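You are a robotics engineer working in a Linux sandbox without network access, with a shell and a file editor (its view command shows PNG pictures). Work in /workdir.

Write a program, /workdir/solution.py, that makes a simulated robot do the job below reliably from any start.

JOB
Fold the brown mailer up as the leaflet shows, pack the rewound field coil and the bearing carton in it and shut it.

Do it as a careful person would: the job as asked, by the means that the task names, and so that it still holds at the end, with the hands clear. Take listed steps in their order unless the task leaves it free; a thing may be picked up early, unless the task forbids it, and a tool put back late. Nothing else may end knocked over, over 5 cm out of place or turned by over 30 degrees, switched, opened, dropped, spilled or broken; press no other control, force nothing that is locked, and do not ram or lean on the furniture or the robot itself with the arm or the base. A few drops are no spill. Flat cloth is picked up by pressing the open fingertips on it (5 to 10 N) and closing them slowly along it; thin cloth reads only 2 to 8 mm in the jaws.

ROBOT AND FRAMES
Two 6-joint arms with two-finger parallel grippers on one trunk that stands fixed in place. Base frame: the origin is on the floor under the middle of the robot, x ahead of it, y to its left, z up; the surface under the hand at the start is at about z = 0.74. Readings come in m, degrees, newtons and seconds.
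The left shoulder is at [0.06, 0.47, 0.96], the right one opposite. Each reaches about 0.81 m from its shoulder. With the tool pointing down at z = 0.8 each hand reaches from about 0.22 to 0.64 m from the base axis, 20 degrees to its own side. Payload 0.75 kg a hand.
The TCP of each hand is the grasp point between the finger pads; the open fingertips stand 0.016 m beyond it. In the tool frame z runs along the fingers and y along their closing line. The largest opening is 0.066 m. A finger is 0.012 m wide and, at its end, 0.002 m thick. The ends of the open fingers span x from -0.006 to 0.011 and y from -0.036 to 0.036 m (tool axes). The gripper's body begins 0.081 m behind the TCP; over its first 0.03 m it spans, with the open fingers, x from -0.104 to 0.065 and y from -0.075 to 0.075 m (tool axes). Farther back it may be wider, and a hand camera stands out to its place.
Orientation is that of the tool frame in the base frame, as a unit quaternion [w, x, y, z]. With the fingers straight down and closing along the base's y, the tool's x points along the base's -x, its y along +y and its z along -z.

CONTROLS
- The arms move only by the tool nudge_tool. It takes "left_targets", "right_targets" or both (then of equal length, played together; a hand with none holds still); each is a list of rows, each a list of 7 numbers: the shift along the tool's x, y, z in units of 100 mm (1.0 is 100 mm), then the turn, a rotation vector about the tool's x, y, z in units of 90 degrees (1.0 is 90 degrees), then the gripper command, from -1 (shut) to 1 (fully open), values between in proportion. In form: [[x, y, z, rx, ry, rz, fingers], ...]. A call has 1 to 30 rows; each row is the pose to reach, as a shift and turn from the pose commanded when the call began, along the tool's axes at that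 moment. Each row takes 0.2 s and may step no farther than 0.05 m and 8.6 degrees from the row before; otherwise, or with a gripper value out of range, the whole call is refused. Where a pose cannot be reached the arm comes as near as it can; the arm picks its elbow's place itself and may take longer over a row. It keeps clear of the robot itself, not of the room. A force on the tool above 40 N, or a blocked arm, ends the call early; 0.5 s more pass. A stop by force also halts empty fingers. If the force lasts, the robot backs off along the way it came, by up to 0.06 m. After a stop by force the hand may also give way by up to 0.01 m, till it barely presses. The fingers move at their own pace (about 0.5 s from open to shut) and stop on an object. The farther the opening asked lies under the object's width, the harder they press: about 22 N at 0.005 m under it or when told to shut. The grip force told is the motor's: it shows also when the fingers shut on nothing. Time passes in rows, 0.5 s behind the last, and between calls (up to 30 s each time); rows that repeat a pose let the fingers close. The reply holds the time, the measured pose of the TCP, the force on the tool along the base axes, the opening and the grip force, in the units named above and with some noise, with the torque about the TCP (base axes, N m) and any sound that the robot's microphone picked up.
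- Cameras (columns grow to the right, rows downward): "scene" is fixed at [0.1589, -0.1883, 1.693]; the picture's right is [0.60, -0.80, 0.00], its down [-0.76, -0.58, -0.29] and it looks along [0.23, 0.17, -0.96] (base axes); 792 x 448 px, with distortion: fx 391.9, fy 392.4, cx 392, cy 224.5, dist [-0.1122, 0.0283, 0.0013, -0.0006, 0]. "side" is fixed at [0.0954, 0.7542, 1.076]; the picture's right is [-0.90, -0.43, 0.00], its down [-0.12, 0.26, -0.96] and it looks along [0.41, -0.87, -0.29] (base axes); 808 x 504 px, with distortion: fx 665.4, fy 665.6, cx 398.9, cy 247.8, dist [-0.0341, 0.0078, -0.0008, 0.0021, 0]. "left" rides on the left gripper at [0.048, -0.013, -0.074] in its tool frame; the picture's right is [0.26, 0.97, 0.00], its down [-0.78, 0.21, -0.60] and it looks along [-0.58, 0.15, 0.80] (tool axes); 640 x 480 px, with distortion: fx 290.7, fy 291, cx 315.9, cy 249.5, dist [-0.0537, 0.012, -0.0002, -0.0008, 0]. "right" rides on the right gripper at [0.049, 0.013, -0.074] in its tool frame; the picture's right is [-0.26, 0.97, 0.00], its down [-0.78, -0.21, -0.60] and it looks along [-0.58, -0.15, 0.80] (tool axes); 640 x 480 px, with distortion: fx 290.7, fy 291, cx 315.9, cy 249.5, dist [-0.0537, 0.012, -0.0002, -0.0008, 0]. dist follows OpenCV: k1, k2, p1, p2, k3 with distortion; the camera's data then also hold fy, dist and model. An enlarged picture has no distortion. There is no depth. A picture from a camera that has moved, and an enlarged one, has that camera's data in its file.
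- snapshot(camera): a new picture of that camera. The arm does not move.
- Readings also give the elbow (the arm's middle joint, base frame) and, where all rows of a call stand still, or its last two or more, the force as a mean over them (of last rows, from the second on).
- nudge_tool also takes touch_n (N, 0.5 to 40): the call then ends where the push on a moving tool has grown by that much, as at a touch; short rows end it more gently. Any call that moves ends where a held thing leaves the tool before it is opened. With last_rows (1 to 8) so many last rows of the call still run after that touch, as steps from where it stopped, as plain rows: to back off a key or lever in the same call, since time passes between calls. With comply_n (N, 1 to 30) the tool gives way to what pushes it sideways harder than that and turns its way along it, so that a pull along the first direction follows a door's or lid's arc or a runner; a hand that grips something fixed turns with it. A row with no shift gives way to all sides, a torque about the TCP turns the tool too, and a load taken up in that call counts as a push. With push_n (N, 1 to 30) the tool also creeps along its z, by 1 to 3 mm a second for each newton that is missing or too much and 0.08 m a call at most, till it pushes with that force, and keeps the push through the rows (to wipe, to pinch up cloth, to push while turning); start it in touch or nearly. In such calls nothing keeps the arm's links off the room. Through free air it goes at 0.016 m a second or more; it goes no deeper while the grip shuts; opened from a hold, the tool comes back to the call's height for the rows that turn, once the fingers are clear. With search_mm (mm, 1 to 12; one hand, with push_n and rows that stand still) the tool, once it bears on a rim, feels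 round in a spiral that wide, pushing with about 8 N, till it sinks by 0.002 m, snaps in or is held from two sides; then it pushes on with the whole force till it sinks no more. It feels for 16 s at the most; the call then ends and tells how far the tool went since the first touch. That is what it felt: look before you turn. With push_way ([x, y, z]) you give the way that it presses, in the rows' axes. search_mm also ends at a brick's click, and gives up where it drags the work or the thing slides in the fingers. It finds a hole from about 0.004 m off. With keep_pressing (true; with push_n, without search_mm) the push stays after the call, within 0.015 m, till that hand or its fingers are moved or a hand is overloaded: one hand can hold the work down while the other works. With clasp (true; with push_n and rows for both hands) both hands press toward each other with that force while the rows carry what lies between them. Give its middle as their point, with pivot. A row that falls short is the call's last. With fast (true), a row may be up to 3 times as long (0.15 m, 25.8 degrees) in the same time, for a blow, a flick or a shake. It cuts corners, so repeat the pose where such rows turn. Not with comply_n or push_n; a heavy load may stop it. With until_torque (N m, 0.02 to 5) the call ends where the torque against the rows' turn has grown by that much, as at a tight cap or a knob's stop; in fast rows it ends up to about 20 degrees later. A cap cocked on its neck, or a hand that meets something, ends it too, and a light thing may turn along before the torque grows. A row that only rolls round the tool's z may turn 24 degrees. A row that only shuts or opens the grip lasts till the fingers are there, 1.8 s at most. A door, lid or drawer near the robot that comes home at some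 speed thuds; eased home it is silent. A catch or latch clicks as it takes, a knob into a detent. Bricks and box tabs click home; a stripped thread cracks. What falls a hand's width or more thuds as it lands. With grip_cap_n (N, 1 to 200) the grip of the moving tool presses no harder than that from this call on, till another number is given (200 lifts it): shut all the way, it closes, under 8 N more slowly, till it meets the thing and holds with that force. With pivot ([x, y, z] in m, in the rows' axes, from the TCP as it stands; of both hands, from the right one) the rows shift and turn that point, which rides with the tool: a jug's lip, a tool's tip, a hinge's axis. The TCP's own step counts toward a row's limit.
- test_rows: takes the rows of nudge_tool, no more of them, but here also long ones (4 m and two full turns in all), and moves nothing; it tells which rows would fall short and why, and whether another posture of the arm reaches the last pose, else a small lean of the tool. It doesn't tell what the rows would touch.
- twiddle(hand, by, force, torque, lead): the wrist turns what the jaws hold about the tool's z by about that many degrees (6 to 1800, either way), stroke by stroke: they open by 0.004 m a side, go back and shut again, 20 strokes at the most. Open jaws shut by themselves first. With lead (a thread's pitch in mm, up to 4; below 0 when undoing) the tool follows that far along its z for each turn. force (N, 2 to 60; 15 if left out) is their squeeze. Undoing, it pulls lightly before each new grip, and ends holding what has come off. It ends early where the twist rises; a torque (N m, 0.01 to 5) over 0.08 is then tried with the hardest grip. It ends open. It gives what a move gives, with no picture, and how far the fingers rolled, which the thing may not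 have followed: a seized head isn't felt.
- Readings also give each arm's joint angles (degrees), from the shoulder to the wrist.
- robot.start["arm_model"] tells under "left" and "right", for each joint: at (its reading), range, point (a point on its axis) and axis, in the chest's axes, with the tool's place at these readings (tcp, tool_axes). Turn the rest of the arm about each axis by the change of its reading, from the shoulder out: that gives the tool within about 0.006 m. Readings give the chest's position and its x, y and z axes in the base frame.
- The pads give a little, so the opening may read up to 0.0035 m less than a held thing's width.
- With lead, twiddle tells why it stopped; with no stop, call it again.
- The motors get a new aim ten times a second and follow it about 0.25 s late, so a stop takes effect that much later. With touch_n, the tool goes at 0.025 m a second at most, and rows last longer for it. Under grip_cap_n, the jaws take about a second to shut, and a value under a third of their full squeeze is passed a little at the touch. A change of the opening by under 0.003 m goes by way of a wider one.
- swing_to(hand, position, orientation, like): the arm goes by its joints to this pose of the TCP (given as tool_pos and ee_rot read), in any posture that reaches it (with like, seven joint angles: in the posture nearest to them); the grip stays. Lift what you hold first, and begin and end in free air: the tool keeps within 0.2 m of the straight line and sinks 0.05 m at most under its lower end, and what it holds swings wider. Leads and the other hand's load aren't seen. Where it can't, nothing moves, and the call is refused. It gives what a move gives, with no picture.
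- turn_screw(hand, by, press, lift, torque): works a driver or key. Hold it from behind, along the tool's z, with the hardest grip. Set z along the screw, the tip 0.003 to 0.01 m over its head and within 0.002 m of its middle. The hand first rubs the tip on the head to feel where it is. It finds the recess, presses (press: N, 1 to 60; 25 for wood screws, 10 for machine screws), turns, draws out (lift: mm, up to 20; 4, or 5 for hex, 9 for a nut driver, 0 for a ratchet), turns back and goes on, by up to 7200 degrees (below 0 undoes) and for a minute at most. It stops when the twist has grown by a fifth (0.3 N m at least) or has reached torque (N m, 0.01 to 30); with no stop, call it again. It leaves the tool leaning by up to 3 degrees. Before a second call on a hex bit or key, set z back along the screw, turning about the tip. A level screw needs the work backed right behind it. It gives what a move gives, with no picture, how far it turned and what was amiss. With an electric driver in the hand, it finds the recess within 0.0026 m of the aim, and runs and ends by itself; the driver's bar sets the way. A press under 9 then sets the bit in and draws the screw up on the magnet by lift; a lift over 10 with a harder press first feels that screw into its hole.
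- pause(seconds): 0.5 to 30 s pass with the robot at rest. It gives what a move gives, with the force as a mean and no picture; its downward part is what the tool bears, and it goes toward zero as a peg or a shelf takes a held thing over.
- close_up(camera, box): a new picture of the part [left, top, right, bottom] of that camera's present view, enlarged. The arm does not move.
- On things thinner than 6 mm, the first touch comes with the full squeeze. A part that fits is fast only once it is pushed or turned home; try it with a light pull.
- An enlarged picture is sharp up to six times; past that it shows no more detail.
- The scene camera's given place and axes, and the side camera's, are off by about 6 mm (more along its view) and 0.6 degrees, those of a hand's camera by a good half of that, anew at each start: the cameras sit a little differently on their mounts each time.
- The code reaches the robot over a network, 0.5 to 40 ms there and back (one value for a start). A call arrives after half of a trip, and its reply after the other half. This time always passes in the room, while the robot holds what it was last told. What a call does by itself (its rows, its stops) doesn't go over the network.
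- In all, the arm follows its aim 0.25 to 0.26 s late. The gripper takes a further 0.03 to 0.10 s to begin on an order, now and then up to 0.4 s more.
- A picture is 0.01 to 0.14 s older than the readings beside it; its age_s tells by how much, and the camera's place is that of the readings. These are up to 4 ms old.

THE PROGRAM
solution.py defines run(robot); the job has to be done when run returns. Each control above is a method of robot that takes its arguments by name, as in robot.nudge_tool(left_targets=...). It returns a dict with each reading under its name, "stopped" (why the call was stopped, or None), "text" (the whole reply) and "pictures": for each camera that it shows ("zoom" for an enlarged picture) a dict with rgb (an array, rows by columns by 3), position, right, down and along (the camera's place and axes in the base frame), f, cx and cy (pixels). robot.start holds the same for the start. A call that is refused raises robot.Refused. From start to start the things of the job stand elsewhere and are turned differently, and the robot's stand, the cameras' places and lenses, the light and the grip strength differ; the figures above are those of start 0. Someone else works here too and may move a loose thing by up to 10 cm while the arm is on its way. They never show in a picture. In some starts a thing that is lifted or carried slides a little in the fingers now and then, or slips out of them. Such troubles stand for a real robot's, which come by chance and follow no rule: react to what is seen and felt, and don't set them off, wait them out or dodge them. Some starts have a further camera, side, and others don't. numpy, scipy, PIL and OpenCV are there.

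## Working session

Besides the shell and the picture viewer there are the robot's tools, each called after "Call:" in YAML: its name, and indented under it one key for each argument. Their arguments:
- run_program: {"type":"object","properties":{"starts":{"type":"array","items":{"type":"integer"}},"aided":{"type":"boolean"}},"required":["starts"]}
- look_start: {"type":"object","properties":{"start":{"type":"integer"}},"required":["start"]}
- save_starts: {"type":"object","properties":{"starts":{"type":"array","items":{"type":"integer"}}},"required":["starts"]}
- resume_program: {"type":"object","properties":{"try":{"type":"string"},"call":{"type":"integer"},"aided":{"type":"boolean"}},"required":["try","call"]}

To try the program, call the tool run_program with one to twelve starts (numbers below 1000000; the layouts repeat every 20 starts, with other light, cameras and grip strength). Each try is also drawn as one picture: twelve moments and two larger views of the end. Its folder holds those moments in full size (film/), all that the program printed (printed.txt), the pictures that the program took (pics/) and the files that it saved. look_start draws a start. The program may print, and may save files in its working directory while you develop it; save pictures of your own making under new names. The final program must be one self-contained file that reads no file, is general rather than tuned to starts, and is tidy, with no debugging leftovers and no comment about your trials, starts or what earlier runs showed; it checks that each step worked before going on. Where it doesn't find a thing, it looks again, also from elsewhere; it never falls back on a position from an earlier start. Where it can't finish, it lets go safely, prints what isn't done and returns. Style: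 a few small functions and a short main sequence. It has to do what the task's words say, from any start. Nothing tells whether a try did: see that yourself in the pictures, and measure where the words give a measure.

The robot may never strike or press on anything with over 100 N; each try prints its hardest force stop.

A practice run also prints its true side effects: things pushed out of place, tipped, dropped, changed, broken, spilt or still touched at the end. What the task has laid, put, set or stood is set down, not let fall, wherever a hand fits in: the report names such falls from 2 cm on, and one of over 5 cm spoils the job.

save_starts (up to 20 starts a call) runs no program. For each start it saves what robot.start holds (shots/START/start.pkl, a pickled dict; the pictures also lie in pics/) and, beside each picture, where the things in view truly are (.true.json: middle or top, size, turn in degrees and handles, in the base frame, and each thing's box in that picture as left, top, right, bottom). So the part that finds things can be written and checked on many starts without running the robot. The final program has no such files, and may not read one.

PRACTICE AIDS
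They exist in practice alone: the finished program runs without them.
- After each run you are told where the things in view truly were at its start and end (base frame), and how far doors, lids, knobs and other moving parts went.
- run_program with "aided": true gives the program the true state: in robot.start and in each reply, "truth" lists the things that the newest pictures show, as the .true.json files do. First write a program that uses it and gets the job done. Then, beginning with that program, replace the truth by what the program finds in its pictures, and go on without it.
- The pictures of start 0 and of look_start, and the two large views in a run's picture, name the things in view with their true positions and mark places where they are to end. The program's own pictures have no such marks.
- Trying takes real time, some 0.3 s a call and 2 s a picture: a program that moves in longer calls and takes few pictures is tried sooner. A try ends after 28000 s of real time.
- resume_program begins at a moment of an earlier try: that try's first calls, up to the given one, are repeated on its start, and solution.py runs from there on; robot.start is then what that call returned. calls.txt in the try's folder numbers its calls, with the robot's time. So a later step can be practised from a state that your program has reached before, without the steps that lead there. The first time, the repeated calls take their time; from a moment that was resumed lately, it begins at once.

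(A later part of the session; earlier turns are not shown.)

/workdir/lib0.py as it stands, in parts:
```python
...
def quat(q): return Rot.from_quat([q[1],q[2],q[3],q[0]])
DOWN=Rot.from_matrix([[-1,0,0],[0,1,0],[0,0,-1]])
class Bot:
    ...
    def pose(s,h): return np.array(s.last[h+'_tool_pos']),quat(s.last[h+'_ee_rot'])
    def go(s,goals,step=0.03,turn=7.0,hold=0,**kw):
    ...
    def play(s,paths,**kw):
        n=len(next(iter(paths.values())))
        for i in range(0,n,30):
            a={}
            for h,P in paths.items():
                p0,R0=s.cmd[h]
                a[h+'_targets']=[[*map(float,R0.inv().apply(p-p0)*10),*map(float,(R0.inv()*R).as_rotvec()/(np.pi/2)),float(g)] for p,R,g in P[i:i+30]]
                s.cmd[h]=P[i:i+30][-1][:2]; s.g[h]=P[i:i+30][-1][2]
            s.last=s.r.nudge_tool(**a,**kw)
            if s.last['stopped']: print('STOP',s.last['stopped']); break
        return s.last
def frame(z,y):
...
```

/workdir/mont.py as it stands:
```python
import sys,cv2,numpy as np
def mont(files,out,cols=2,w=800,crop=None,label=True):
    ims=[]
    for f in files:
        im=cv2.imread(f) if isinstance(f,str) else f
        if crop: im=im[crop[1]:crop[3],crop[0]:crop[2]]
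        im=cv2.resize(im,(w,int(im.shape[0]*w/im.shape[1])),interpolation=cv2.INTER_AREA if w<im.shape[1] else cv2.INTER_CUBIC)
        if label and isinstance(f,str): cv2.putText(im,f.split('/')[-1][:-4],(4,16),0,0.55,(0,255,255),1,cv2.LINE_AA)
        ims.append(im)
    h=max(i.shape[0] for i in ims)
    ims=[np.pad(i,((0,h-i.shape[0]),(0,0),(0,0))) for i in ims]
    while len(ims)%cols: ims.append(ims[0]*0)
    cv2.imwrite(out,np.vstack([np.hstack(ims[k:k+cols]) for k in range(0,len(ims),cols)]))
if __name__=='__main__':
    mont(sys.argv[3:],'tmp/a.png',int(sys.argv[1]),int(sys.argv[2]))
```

Call:
run_program:
  starts: [0]

```text
start 0: the program ran to its end; ended at 47 s after 47 calls; force stops 1, the hardest at 40 N; side effects: none; picture: runs/004_start0/film.png
truly, at the start (base frame, m): brown mailer middle [0.349, 0.038, 0.741], turned -70.0 degrees; rewound field coil middle [0.471, -0.202, 0.748], turned -18.0 degrees; brown mailer inside top [0.353, 0.039, 0.743], turned -70.0 degrees; bearing carton middle [0.356, -0.248, 0.748], turned -115.0 degrees; brown mailer right inner wall middle [0.417, -0.144, 0.741], turned to 0.0 degrees (shut 90.0, open 0.0); brown mailer right wall top middle [0.405, -0.112, 0.741], turned to 0.0 degrees (shut 90.0, open 0.0); brown mailer right front ear middle [0.308, -0.1, 0.741], turned to -0.0 degrees (shut 90.0, open 0.0); brown mailer right outer wall middle [0.393, -0.08, 0.741], turned to -0.0 degrees (shut 90.0, open 0.0); brown mailer left outer wall middle [0.306, 0.155, 0.741], turned to -0.0 degrees (shut 90.0, open 0.0); brown mailer left back ear middle [0.391, 0.176, 0.741], turned to 0.0 degrees (shut 90.0, open 0.0); brown mailer left wall top middle [0.294, 0.188, 0.741], turned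 to 0.0 degrees (shut 90.0, open 0.0); brown mailer back wall middle [0.432, 0.068, 0.741], turned to -0.0 degrees (shut 90.0, open 0.0); brown mailer left front ear middle [0.228, 0.115, 0.741], turned to -0.0 degrees (shut 90.0, open 0.0); brown mailer front wall middle [0.267, 0.007, 0.741], turned to 0.0 degrees (shut 90.0, open 0.0); brown mailer left inner wall middle [0.282, 0.22, 0.741], turned to 0.0 degrees (shut 90.0, open 0.0); brown mailer right back ear middle [0.47, -0.04, 0.741], turned to 0.0 degrees (shut 90.0, open 0.0)
truly, at the end (base frame, m): brown mailer middle [0.354, 0.029, 0.741], turned -69.0 degrees; rewound field coil middle [0.471, -0.203, 0.748], turned -17.0 degrees; brown mailer inside top [0.358, 0.03, 0.743], turned -69.0 degrees; bearing carton middle [0.356, -0.248, 0.748], turned -115.0 degrees; brown mailer front wall middle [0.272, -0.002, 0.742], turned to 0.1 degrees (shut 90.0, open 0.0); brown mailer back wall middle [0.436, 0.06, 0.742], turned to 0.0 degrees (shut 90.0, open 0.0); brown mailer left outer wall middle [0.31, 0.146, 0.742], turned to 0.3 degrees (shut 90.0, open 0.0); brown mailer right outer wall middle [0.398, -0.088, 0.742], turned to 0.0 degrees (shut 90.0, open 0.0); brown mailer left back ear middle [0.395, 0.167, 0.742], turned to 0.0 degrees (shut 90.0, open 0.0); brown mailer left front ear middle [0.232, 0.106, 0.742], turned to 0.0 degrees (shut 90.0, open 0.0); brown mailer right back ear middle [0.475, -0.048, 0.742], turned to 0.0 degrees (shut 90.0, open 0.0); brown mailer right front ear middle [0.313, -0.109, 0.742], turned to 0.0 degrees (shut 90.0, open 0.0); brown mailer left wall top middle [0.298, 0.179, 0.742], turned to 0.0 degrees (shut 90.0, open 0.0); brown mailer right wall top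 middle [0.41, -0.121, 0.742], turned to -0.0 degrees (shut 90.0, open 0.0); brown mailer lid middle [0.517, 0.09, 0.742], turned to -0.0 degrees (shut 90.0, open 0.0); brown mailer left inner wall middle [0.286, 0.211, 0.742], turned to -0.0 degrees (shut 90.0, open 0.0)
truly, parts that move: brown mailer right inner wall turns from 90 (shut) to 0 (open) degrees: 0 at the start, 0 to 0 on the way, -0 at the end; brown mailer right wall top turns from 90 (shut) to 0 (open) degrees: 0 at the start, 0 to 0 on the way, -0 at the end; brown mailer right front ear turns from 90 (shut) to 0 (open) degrees: -0 at the start, -0 to -0 on the way, 0 at the end; brown mailer right outer wall turns from 90 (shut) to 0 (open) degrees: -0 at the start, -0 to -0 on the way, 0 at the end; brown mailer left outer wall turns from 90 (shut) to 0 (open) degrees: -0 at the start, -0 to 0.3 on the way, 0.3 at the end; brown mailer left back ear turns from 90 (shut) to 0 (open) degrees: 0 at the start, 0 to 0 on the way, 0 at the end; brown mailer left wall top turns from 90 (shut) to 0 (open) degrees: 0 at the start, 0 to 0 on the way, 0 at the end; brown mailer back wall turns from 90 (shut) to 0 (open) degrees: -0 at the start, -0 to -0 on the way, 0 at the end
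n row 2 (left hand): the force on the tool passed its limit at 40 N (the readings are from after the stop); the commanded pose is now the measured one
 t 24.5 cmd [350.  40. 735.] err [ 3.3 -6.3 25.9] rot [-1.3 -0.9 -0.3] F [-1.0, 2.0, -0.3] op 0.0 0.1
 t 25.4 cmd [350.  40. 730.] err [ 3.1 -6.5 30.8] rot [-1.3 -0.8 -0.2] F [-5.9, 7.8, 5.6] op 0.0 0.2
 t 26.4 cmd [350.  40. 740.] err [ 2.4 -5.5 21. ] rot [-0.9 -0.6 -0.2] F [3.0, -5.6, -1.5] op 0.0 0.0
 t 27.3 cmd [350.  40. 750.] err [ 1.5 -4.3 14.3] rot [-0.7 -0.5 -0.2] F [6.8, -11.5, -6.1] op 0.0 0.1
 t 28.2 cmd [350.  40. 755.] err [ 1.2 -3.9 13.8] rot [-0.6 -0.5 -0.2] F [5.0, -7.4, -5.4] op 0.0 0.0
 t 29.1 cmd [350.  40. 760.] err [ 1.1 -3.5 13.4] rot [-0.5 -0.3 -0.2] F [5.9, -8.2, -6.1] op 0.0 0.1
 t 30.0 cmd [350.  40. 765.] err [ 1.1 -3.2 13.6] rot [-0.5 -0.3 -0.2] F [6.0, -9.0, -6.1] op 0.0 0.1
 t 31.0 cmd [350.  40. 770.] err [ 0.9 -3.1 14.1] rot [-0.5 -0.3 -0.2] F [4.7, -7.3, -5.6] op 0.0 0.0
 t 31.9 cmd [350.  41. 770.] err [ 0.9 -4.1 15.9] rot [-0.6 -0.3 -0.2] F [7.3, -12.2, -5.8] op 0.0 0.0
 t 32.8 cmd [350.  42. 770.] err [ 0.9 -5.  16.1] rot [-0.6 -0.3 -0.2] F [8.1, -10.6, -4.9] op 0.0 0.0
 t 33.7 cmd [350.  43. 770.] err [ 0.1 -4.1 15.6] rot [-0.3 -0.2 -0.2] F [8.4, -12.2, -4.8] op 0.0 0.1
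 t 34.6 cmd [350.  44. 770.] err [-0.3 -4.1 15.1] rot [-0.3 -0.2 -0.2] F [9.1, -12.2, -5.2] op 0.0 0.1
 t 35.6 cmd [350.  46. 770.] err [ 0.  -3.2 15.3] rot [-0.3 -0.2 -0.2] F [7.3, -12.5, -5.3] op 0.0 0.0
 t 36.5 cmd [350.  50. 770.] err [ 1.3 -3.5 15.1] rot [-0.3 -0.3 -0.2] F [7.7, -11.8, -4.5] op 0.0 0.1
 t 37.4 cmd [350.  49. 770.] err [ 1.3 -2.8 15.9] rot [-0.3 -0.3 -0.2] F [6.7, -9.7, -4.8] op 0.0 0.1
 t 38.4 cmd [350.  48. 770.] err [ 1.3 -1.8 16.2] rot [-0.5 -0.3 -0.2] F [2.9, -3.3, -4.4] op 0.0 0.0
 t 39.3 cmd [350.  47. 770.] err [ 1.5 -0.9 16.6] rot [-0.5 -0.3 -0.2] F [2.3, -3.6, -4.5] op 0.0 0.0
 t 40.2 cmd [350.  46. 770.] err [ 1.5  0.  16.9] rot [-0.5 -0.5 -0.2] F [1.4, -0.8, -4.6] op 0.0 0.1
 t 41.1 cmd [350.  44. 770.] err [ 2.1 -0.6 19.7] rot [-0.8 -0.5 -0.2] F [-2.3, 3.6, -2.9] op 0.0 0.0
 t 42.0 cmd [350.  40. 770.] err [ 3.2 -1.8 25.4] rot [-1.1 -0.9 -0.2] F [-5.2, 7.5, -0.4] op 0.0 0.0
 t 43.6 cmd [350.  40. 770.] err [ 3.6 -2.7 26.3] rot [-1.3 -0.9 -0.2] F [-5.4, 7.9, 0.5] op 0.0 0.0
 t 45.1 cmd [350.  40. 770.] err [ 3.7 -3.  26.5] rot [-1.4 -0.9 -0.2] F [-4.2, 6.9, 1.1] op 0.0 0.1
 t 46.6 cmd [350.  40. 770.] err [ 3.7 -3.1 26.6] rot [-1.4 -1.  -0.2] F [-4.7, 6.5, 0.8] op 0.0 0.1
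```

```bash
cd /workdir; ls runs/004_start0 runs/004_start0/pics; cat runs/004_start0/printed.txt
```

```text
runs/004_start0:
calls.txt
film
film.png
fing.pkl
pics
printed.txt
solution.py

runs/004_start0/pics:
000_left.json
000_left.png
000_right.json
000_right.png
000_scene.json
000_scene.png
000_side.json
000_side.png
002_zoom.json
002_zoom.png
003_zoom.json
003_zoom.png
004_zoom.json
004_zoom.png
007_zoom.json
007_zoom.png
008_zoom.json
008_zoom.png
009_zoom.json
009_zoom.png
011_zoom.json
011_zoom.png
012_zoom.json
012_zoom.png
013_zoom.json
013_zoom.png
 t 15.2 cmd [350.  40. 780.] err [-0.6  0.2  4.4] rot [-0.2 -0.2  0. ] F [-3.2, 3.4, 2.8] op 0.0 17.5
 t 16.1 cmd [350.  40. 770.] err [-0.9  0.7  4.2] rot [0. 0. 0.] F [-4.0, 6.6, 3.6] op 0.0 17.1
 t 17.1 cmd [350.  40. 765.] err [-0.9  0.5  3.8] rot [0.1 0.  0. ] F [-5.6, 8.7, 3.9] op 0.0 16.9
 t 18.0 cmd [350.  40. 760.] err [-0.7  0.5  3.7] rot [0. 0. 0.] F [-5.1, 6.7, 4.2] op 0.0 17.6
 t 18.9 cmd [350.  40. 757.] err [-0.6  0.4  4. ] rot [0.1 0.  0. ] F [-5.5, 7.7, 4.0] op 0.0 16.6
 t 19.8 cmd [350.  40. 754.] err [-0.3 -0.3  6.7] rot [ 0.  -0.1  0. ] F [-5.5, 9.4, 7.2] op 0.0 16.8
 t 20.8 cmd [350.  40. 751.] err [ 0.2 -0.9  9.5] rot [-0.2 -0.2  0. ] F [-6.6, 9.9, 11.1] op 0.0 17.4
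 t 21.7 cmd [350.  40. 748.] err [ 1.1 -1.7 12.6] rot [-0.3 -0.5  0. ] F [-6.2, 10.7, 14.5] op 0.0 17.3
 t 22.6 cmd [350.  40. 745.] err [ 1.9 -3.  15.5] rot [-0.6 -0.5  0. ] F [-8.3, 11.4, 18.6] op 0.0 17.4
 t 23.5 cmd [350.  40. 740.] err [ 3.1 -4.5 20.5] rot [-0.9 -0.7  0. ] F [-8.9, 12.8, 23.2] op 0.0 17.6
STOP stopped in row 2 (left hand): the force on the tool passed its limit at 40 N (the readings are from after the stop); the commanded pose is now the measured one
 t 24.5 cmd [350.  40. 735.] err [ 3.3 -6.3 25.9] rot [-1.3 -0.9 -0.3] F [-1.0, 2.0, -0.3] op 0.0 0.1
 t 25.4 cmd [350.  40. 730.] err [ 3.1 -6.5 30.8] rot [-1.3 -0.8 -0.2] F [-5.9, 7.8, 5.6] op 0.0 0.2
 t 26.4 cmd [350.  40. 740.] err [ 2.4 -5.5 21. ] rot [-0.9 -0.6 -0.2] F [3.0, -5.6, -1.5] op 0.0 0.0
 t 27.3 cmd [350.  40. 750.] err [ 1.5 -4.3 14.3] rot [-0.7 -0.5 -0.2] F [6.8, -11.5, -6.1] op 0.0 0.1
 t 28.2 cmd [350.  40. 755.] err [ 1.2 -3.9 13.8] rot [-0.6 -0.5 -0.2] F [5.0, -7.4, -5.4] op 0.0 0.0
 t 29.1 cmd [350.  40. 760.] err [ 1.1 -3.5 13.4] rot [-0.5 -0.3 -0.2] F [5.9, -8.2, -6.1] op 0.0 0.1
 t 30.0 cmd [350.  40. 765.] err [ 1.1 -3.2 13.6] rot [-0.5 -0.3 -0.2] F [6.0, -9.0, -6.1] op 0.0 0.1
 t 31.0 cmd [350.  40. 770.] err [ 0.9 -3.1 14.1] rot [-0.5 -0.3 -0.2] F [4.7, -7.3, -5.6] op 0.0 0.0
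 t 31.9 cmd [350.  41. 770.] err [ 0.9 -4.1 15.9] rot [-0.6 -0.3 -0.2] F [7.3, -12.2, -5.8] op 0.0 0.0
 t 32.8 cmd [350.  42. 770.] err [ 0.9 -5.  16.1] rot [-0.6 -0.3 -0.2] F [8.1, -10.6, -4.9] op 0.0 0.0
 t 33.7 cmd [350.  43. 770.] err [ 0.1 -4.1 15.6] rot [-0.3 -0.2 -0.2] F [8.4, -12.2, -4.8] op 0.0 0.1
 t 34.6 cmd [350.  44. 770.] err [-0.3 -4.1 15.1] rot [-0.3 -0.2 -0.2] F [9.1, -12.2, -5.2] op 0.0 0.1
 t 35.6 cmd [350.  46. 770.] err [ 0.  -3.2 15.3] rot [-0.3 -0.2 -0.2] F [7.3, -12.5, -5.3] op 0.0 0.0
 t 36.5 cmd [350.  50. 770.] err [ 1.3 -3.5 15.1] rot [-0.3 -0.3 -0.2] F [7.7, -11.8, -4.5] op 0.0 0.1
 t 37.4 cmd [350.  49. 770.] err [ 1.3 -2.8 15.9] rot [-0.3 -0.3 -0.2] F [6.7, -9.7, -4.8] op 0.0 0.1
 t 38.4 cmd [350.  48. 770.] err [ 1.3 -1.8 16.2] rot [-0.5 -0.3 -0.2] F [2.9, -3.3, -4.4] op 0.0 0.0
 t 39.3 cmd [350.  47. 770.] err [ 1.5 -0.9 16.6] rot [-0.5 -0.3 -0.2] F [2.3, -3.6, -4.5] op 0.0 0.0
 t 40.2 cmd [350.  46. 770.] err [ 1.5  0.  16.9] rot [-0.5 -0.5 -0.2] F [1.4, -0.8, -4.6] op 0.0 0.1
 t 41.1 cmd [350.  44. 770.] err [ 2.1 -0.6 19.7] rot [-0.8 -0.5 -0.2] F [-2.3, 3.6, -2.9] op 0.0 0.0
 t 42.0 cmd [350.  40. 770.] err [ 3.2 -1.8 25.4] rot [-1.1 -0.9 -0.2] F [-5.2, 7.5, -0.4] op 0.0 0.0
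 t 43.6 cmd [350.  40. 770.] err [ 3.6 -2.7 26.3] rot [-1.3 -0.9 -0.2] F [-5.4, 7.9, 0.5] op 0.0 0.0
 t 45.1 cmd [350.  40. 770.] err [ 3.7 -3.  26.5] rot [-1.4 -0.9 -0.2] F [-4.2, 6.9, 1.1] op 0.0 0.1
 t 46.6 cmd [350.  40. 770.] err [ 3.7 -3.1 26.6] rot [-1.4 -1.  -0.2] F [-4.7, 6.5, 0.8] op 0.0 0.1
```

```bash
cd /workdir; python3 mont.py 3 660 runs/004_start0/pics/0{02,03,04,07,08,09,11,12,13}_zoom.png; cat runs/004_start0/pics/0{02,07,11}_zoom.json
```

```text
{"position": [0.0954, 0.7542, 1.076], "right": [-0.9034, -0.4288, 0.0], "down": [-0.1227, 0.2585, -0.9582], "along": [0.4109, -0.8656, -0.2862], "f": 1826.3, "cx": 392.2, "cy": 624.7, "age_s": 0.027}{"position": [0.0954, 0.7542, 1.076], "right": [-0.9034, -0.4288, 0.0], "down": [-0.1227, 0.2585, -0.9582], "along": [0.4109, -0.8656, -0.2862], "f": 1826.3, "cx": 392.2, "cy": 624.7, "age_s": 0.043}{"position": [0.0954, 0.7542, 1.076], "right": [-0.9034, -0.4288, 0.0], "down": [-0.1227, 0.2585, -0.9582], "along": [0.4109, -0.8656, -0.2862], "f": 1826.3, "cx": 392.2, "cy": 624.7, "age_s": 0.039}
```

View /workdir/tmp/a.png

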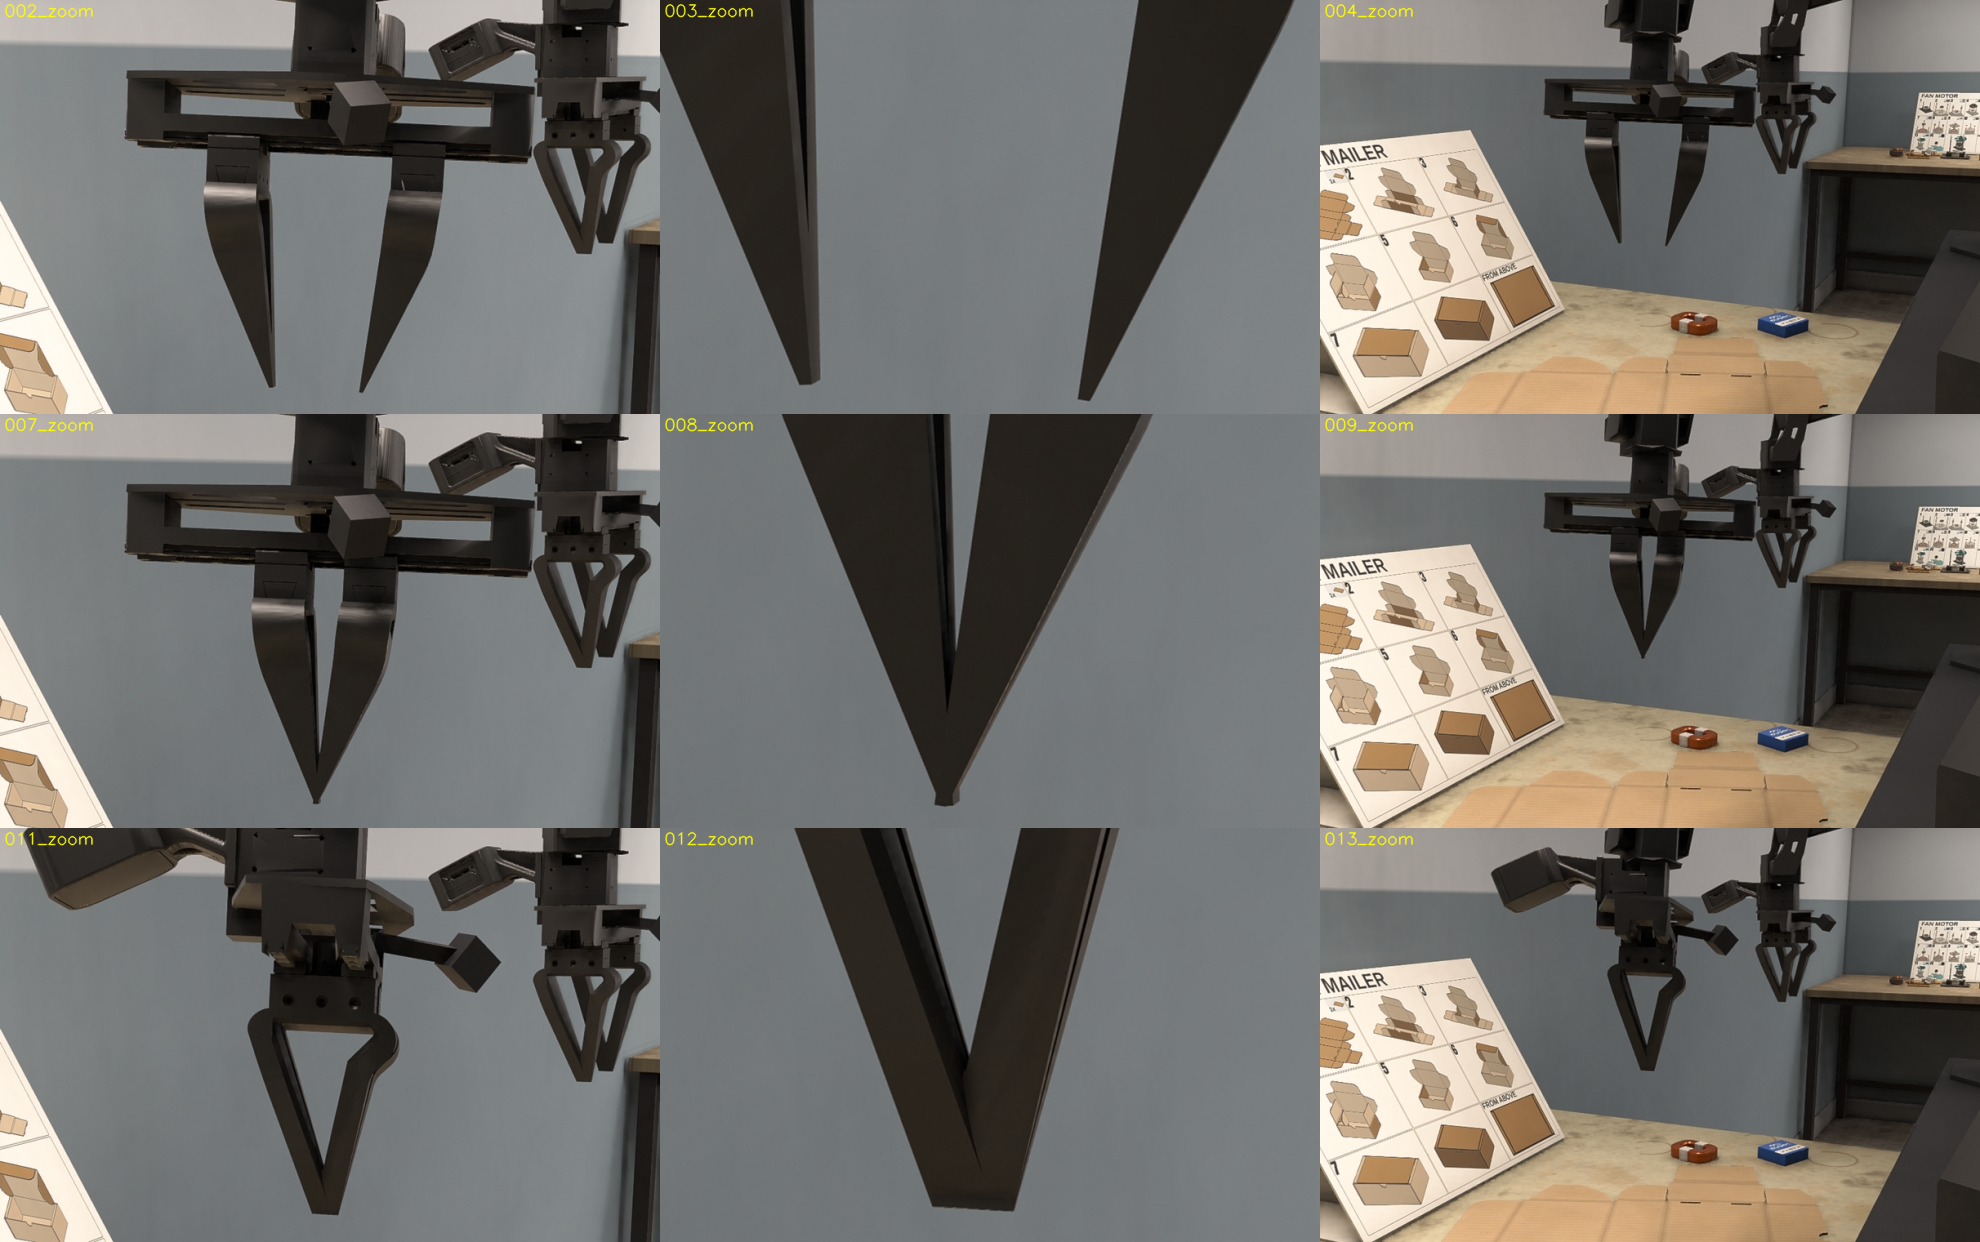

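```bash
cd /workdir; python3 - <<'E'
s=open('lib0.py').read()
s=s.replace("""            if s.last['stopped']: print('STOP',s.last['stopped']); break
""","""            s.log.append(({h:(s.cmd[h][0].copy(),s.cmd[h][1].as_matrix()) for h in s.cmd},{k:v for k,v in s.last.items() if k not in('pictures','text')}))
            if s.last['stopped']:
                print('STOP',s.last['stopped'])
                for h in paths: s.cmd[h]=s.pose(h)
                break
""")
open('lib0.py','w').write(s)
E
cat lib0.py > solution.py; cat >> solution.py <<'E'
def run(robot):
    b=Bot(robot); rng=np.random.default_rng(1)
    T={t['name']:t for t in robot.start['truth']}
    c=np.array(T['brown mailer']['centre']); a=np.radians(T['brown mailer']['yaw']+90)
    M=Rot.from_euler('z',a); pics=[]
    park={'left':([0.3,0.38,1.05],DOWN,1),'right':([0.3,-0.4,1.05],DOWN,1)}
    b.go(park)
    for h,sg in (('left',1),('right',-1)):
        for k in range(22):
            tilt=[0,0,0,0,25,25,45,45,55,30,0][k%11]
            yaw=rng.uniform(-100,100)
            az=rng.uniform(-60,40)*sg
            z=M.apply(Rot.from_euler('z',az,degrees=True).apply([0,-sg*np.sin(np.radians(tilt)),-np.cos(np.radians(tilt))]))
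            R0=Rot.align_vectors([z],[[0,0,-1]])[0]*Rot.from_euler('z',yaw,degrees=True)*DOWN
            p=c+M.apply([rng.uniform(-0.05,0.08),sg*rng.uniform(0.0,0.13),rng.uniform(0.08,0.16)])
            b.go({h:(p,R0,1)},hold=2)
            r=robot.snapshot(camera=h); pics.append((h,len(b.log)-1,r['pictures'][h],{k:v for k,v in r.items() if k not in('pictures',)}))
        b.go({h:(c+[0,sg*0.1,0.1],DOWN,1)},hold=2)
        p=c+[0,sg*0.1,0.1]; R=DOWN
        for k in range(40):
            d=rng.normal(size=3)*rng.choice([0.002,0.005,0.015]); w=rng.normal(size=3)*rng.choice([0.005,0.02,0.06])
            if k%2==0: b.go({h:(p+d,Rot.from_rotvec(w)*R,1)},hold=rng.choice([0,2]))
            else: b.go({h:(p,R,1)},hold=rng.choice([0,2]))
        b.go({h:park[h]})
    pickle.dump((robot.start['arm_model'],T,b.log,pics),open('cal.pkl','wb'))
E
```

```text
(no output)
```

Call:
run_program:
  starts: [0]
  aided: true

```text
start 0: the program ran to its end; ended at 215 s after 173 calls; force stops 0; side effects: none; picture: runs/005_start0/film.png
truly, at the start (base frame, m): brown mailer middle [0.349, 0.038, 0.741], turned -70.0 degrees; rewound field coil middle [0.471, -0.202, 0.748], turned -18.0 degrees; brown mailer inside top [0.353, 0.039, 0.743], turned -70.0 degrees; bearing carton middle [0.356, -0.248, 0.748], turned -115.0 degrees; brown mailer right inner wall middle [0.417, -0.144, 0.741], turned to 0.0 degrees (shut 90.0, open 0.0); brown mailer right wall top middle [0.405, -0.112, 0.741], turned to 0.0 degrees (shut 90.0, open 0.0); brown mailer right front ear middle [0.308, -0.1, 0.741], turned to -0.0 degrees (shut 90.0, open 0.0); brown mailer right outer wall middle [0.393, -0.08, 0.741], turned to -0.0 degrees (shut 90.0, open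 0.0); brown mailer left outer wall middle [0.306, 0.155, 0.741], turned to -0.0 degrees (shut 90.0, open 0.0); brown mailer left back ear middle [0.391, 0.176, 0.741], turned to 0.0 degrees (shut 90.0, open 0.0); brown mailer left wall top middle [0.294, 0.188, 0.741], turned to 0.0 degrees (shut 90.0, open 0.0); brown mailer back wall middle [0.432, 0.068, 0.741], turned to -0.0 degrees (shut 90.0, open 0.0); brown mailer left front ear middle [0.228, 0.115, 0.741], turned to -0.0 degrees (shut 90.0, open 0.0); brown mailer front wall middle [0.267, 0.007, 0.741], turned to 0.0 degrees (shut 90.0, open 0.0); brown mailer left inner wall middle [0.282, 0.22, 0.741], turned to 0.0 degrees (shut 90.0, open 0.0); brown mailer right back ear middle [0.47, -0.04, 0.741], turned to 0.0 degrees (shut 90.0, open 0.0)
truly, at the end (base frame, m): brown mailer middle [0.349, 0.038, 0.741], turned -70.0 degrees; rewound field coil middle [0.471, -0.202, 0.748], turned -18.0 degrees; brown mailer inside top [0.353, 0.039, 0.743], turned -70.0 degrees; bearing carton middle [0.356, -0.248, 0.748], turned -115.0 degrees; red link plug middle [0.31, 0.349, 0.762], turned -90.0 degrees; brown mailer left inner wall middle [0.282, 0.22, 0.741], turned to 0.0 degrees (shut 90.0, open 0.0); blue link plug middle [0.31, 0.395, 0.762], turned -90.0 degrees; yellow link plug middle [0.31, 0.441, 0.762], turned -90.0 degrees; brown mailer left wall top middle [0.294, 0.188, 0.741], turned to 0.0 degrees (shut 90.0, open 0.0); brown mailer left front ear middle [0.228, 0.115, 0.741], turned to -0.0 degrees (shut 90.0, open 0.0); lamp block middle [0.34, 0.395, 0.747], turned -90.0 degrees; yellow pilot lamp middle [0.37, 0.351, 0.763], turned -90.0 degrees; brown mailer left outer wall middle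 [0.306, 0.155, 0.741], turned to -0.0 degrees (shut 90.0, open 0.0); red pilot lamp middle [0.37, 0.395, 0.763], turned -90.0 degrees; green pilot lamp middle [0.37, 0.439, 0.763], turned -90.0 degrees; brown mailer left back ear middle [0.391, 0.176, 0.741], turned to 0.0 degrees (shut 90.0, open 0.0)
truly, parts that move: brown mailer right inner wall turns from 90 (shut) to 0 (open) degrees: 0 at the start, 0 to 0 on the way, 0 at the end; brown mailer right wall top turns from 90 (shut) to 0 (open) degrees: 0 at the start, 0 to 0 on the way, 0 at the end; brown mailer right front ear turns from 90 (shut) to 0 (open) degrees: -0 at the start, -0 to -0 on the way, -0 at the end; brown mailer right outer wall turns from 90 (shut) to 0 (open) degrees: -0 at the start, -0 to -0 on the way, -0 at the end; brown mailer left outer wall turns from 90 (shut) to 0 (open) degrees: -0 at the start, -0 to -0 on the way, -0 at the end; brown mailer left back ear turns from 90 (shut) to 0 (open) degrees: 0 at the start, 0 to 0 on the way, 0 at the end; brown mailer left wall top turns from 90 (shut) to 0 (open) degrees: 0 at the start, 0 to 0 on the way, 0 at the end; brown mailer back wall turns from 90 (shut) to 0 (open) degrees: -0 at the start, -0 to -0 on the way, -0 at the end
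```

```bash
cd /workdir; python3 mont.py 6 330 $(ls runs/005_start0/pics/*_left.png | head -12) $(ls runs/005_start0/pics/*_right.png | head -12)
```

```text
(no output)
```

View /workdir/tmp/a.png

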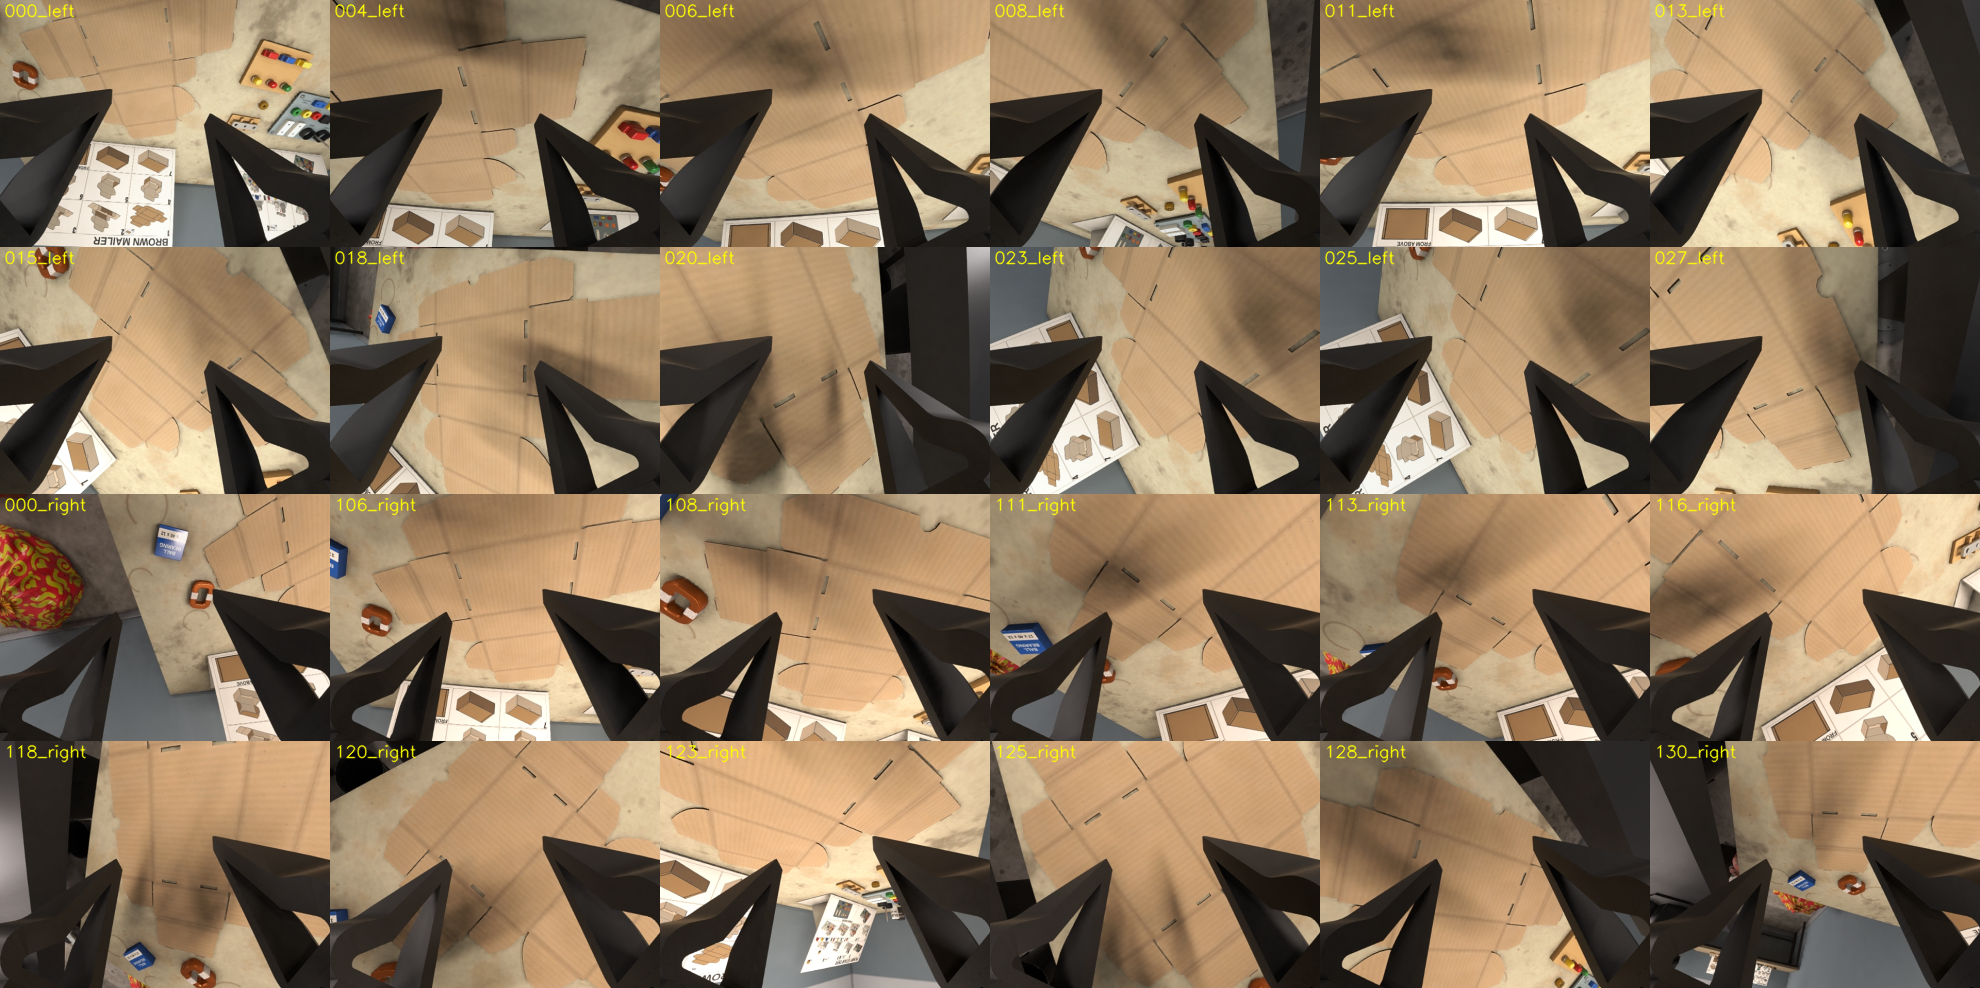

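```bash
cd /workdir; cat > tmp/kin.py <<'E'
import pickle,numpy as np,sys
sys.path.insert(0,'.')
from scipy.spatial.transform import Rotation as Rot
from scipy.optimize import least_squares
from lib0 import quat
np.set_printoptions(precision=2,suppress=True,linewidth=160)
am,T,log,pics=pickle.load(open('runs/005_start0/cal.pkl','rb'))
J=[0,1,3,4,5,6]
def fk_model(m,q):
    R=np.array(m['tool_axes']).T if False else np.array(m['tool_axes']).T; p=np.array(m['tcp'])
    for k in range(5,-1,-1):
        j=J[k]; a=np.array(m['axis'][j]); a/=np.linalg.norm(a); r=Rot.from_rotvec(a*np.radians(q[k]-m['at'][j])).as_matrix()
        p=r@(p-m['point'][j])+m['point'][j]; R=r@R
    return p+[0,0,0.96],R
for h in ('left','right'):
    m=am[h]
    # zero configuration
    pts=[np.array(m['point'][j]) for j in J]+[np.array(m['tcp'])]; ax=[np.array(m['axis'][j]) for j in J]; R=np.array(m['tool_axes']).T
    for k in range(6):
        r=Rot.from_rotvec(ax[k]/np.linalg.norm(ax[k])*np.radians(-m['at'][J[k]])).as_matrix()
        for i in range(k+1,7): pts[i]=r@(pts[i]-pts[k])+pts[k]
        for i in range(k+1,6): ax[i]=r@ax[i]
        R=r@R
    print(h,np.array(pts)*1000,np.array(ax),R,sep='\n')
    E=[]
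    for c,r in log:
        q=np.array(r[h+'_joint angles'])[J]; p,R=fk_model(m,q)
        E.append([*(1000*(p-r[h+'_tool_pos'])),*np.degrees((Rot.from_matrix(R)*quat(r[h+'_ee_rot']).inv()).as_rotvec())])
    E=np.array(E); print(E.mean(0),E.std(0),abs(E).max(0))
E
python3 tmp/kin.py
```

```text
left
[[ 60.   470.   -48.1 ]
 [ 60.   470.     0.  ]
 [119.53 469.98 300.02]
 [119.59 470.05 500.02]
 [119.57 469.99 600.07]
 [119.62 469.99 704.79]
 [119.55 470.05 799.8 ]]
[[ 0.  0. -1.]
 [ 0.  1.  0.]
 [ 0.  1.  0.]
 [-0. -0. -1.]
 [ 0.  1. -0.]
 [-0. -0. -1.]]
[[ 1.  0. -0.]
 [-0.  1. -0.]
 [ 0. -0.  1.]]
[-0.01 -0.01  0.12  0.02  0.01 -0.02] [0.23 0.17 0.26 0.06 0.04 0.06] [0.64 0.61 0.65 0.14 0.12 0.16]
right
[[  60.   -470.    -48.  ]
 [  60.   -470.      0.  ]
 [ 119.55 -469.97  299.99]
 [ 119.53 -469.99  500.01]
 [ 119.53 -470.04  600.  ]
 [ 119.51 -470.01  704.71]
 [ 119.52 -469.95  799.72]]
[[ 0.  0.  1.]
 [-0.  1.  0.]
 [-0.  1.  0.]
 [ 0.  0.  1.]
 [-0.  1. -0.]
 [-0.  0.  1.]]
[[ 1. -0. -0.]
 [ 0.  1.  0.]
 [ 0. -0.  1.]]
[-0.07  0.13 -0.01 -0.03  0.01 -0.  ] [0.19 0.2  0.24 0.06 0.06 0.06] [0.59 0.69 0.69 0.13 0.16 0.16]
```

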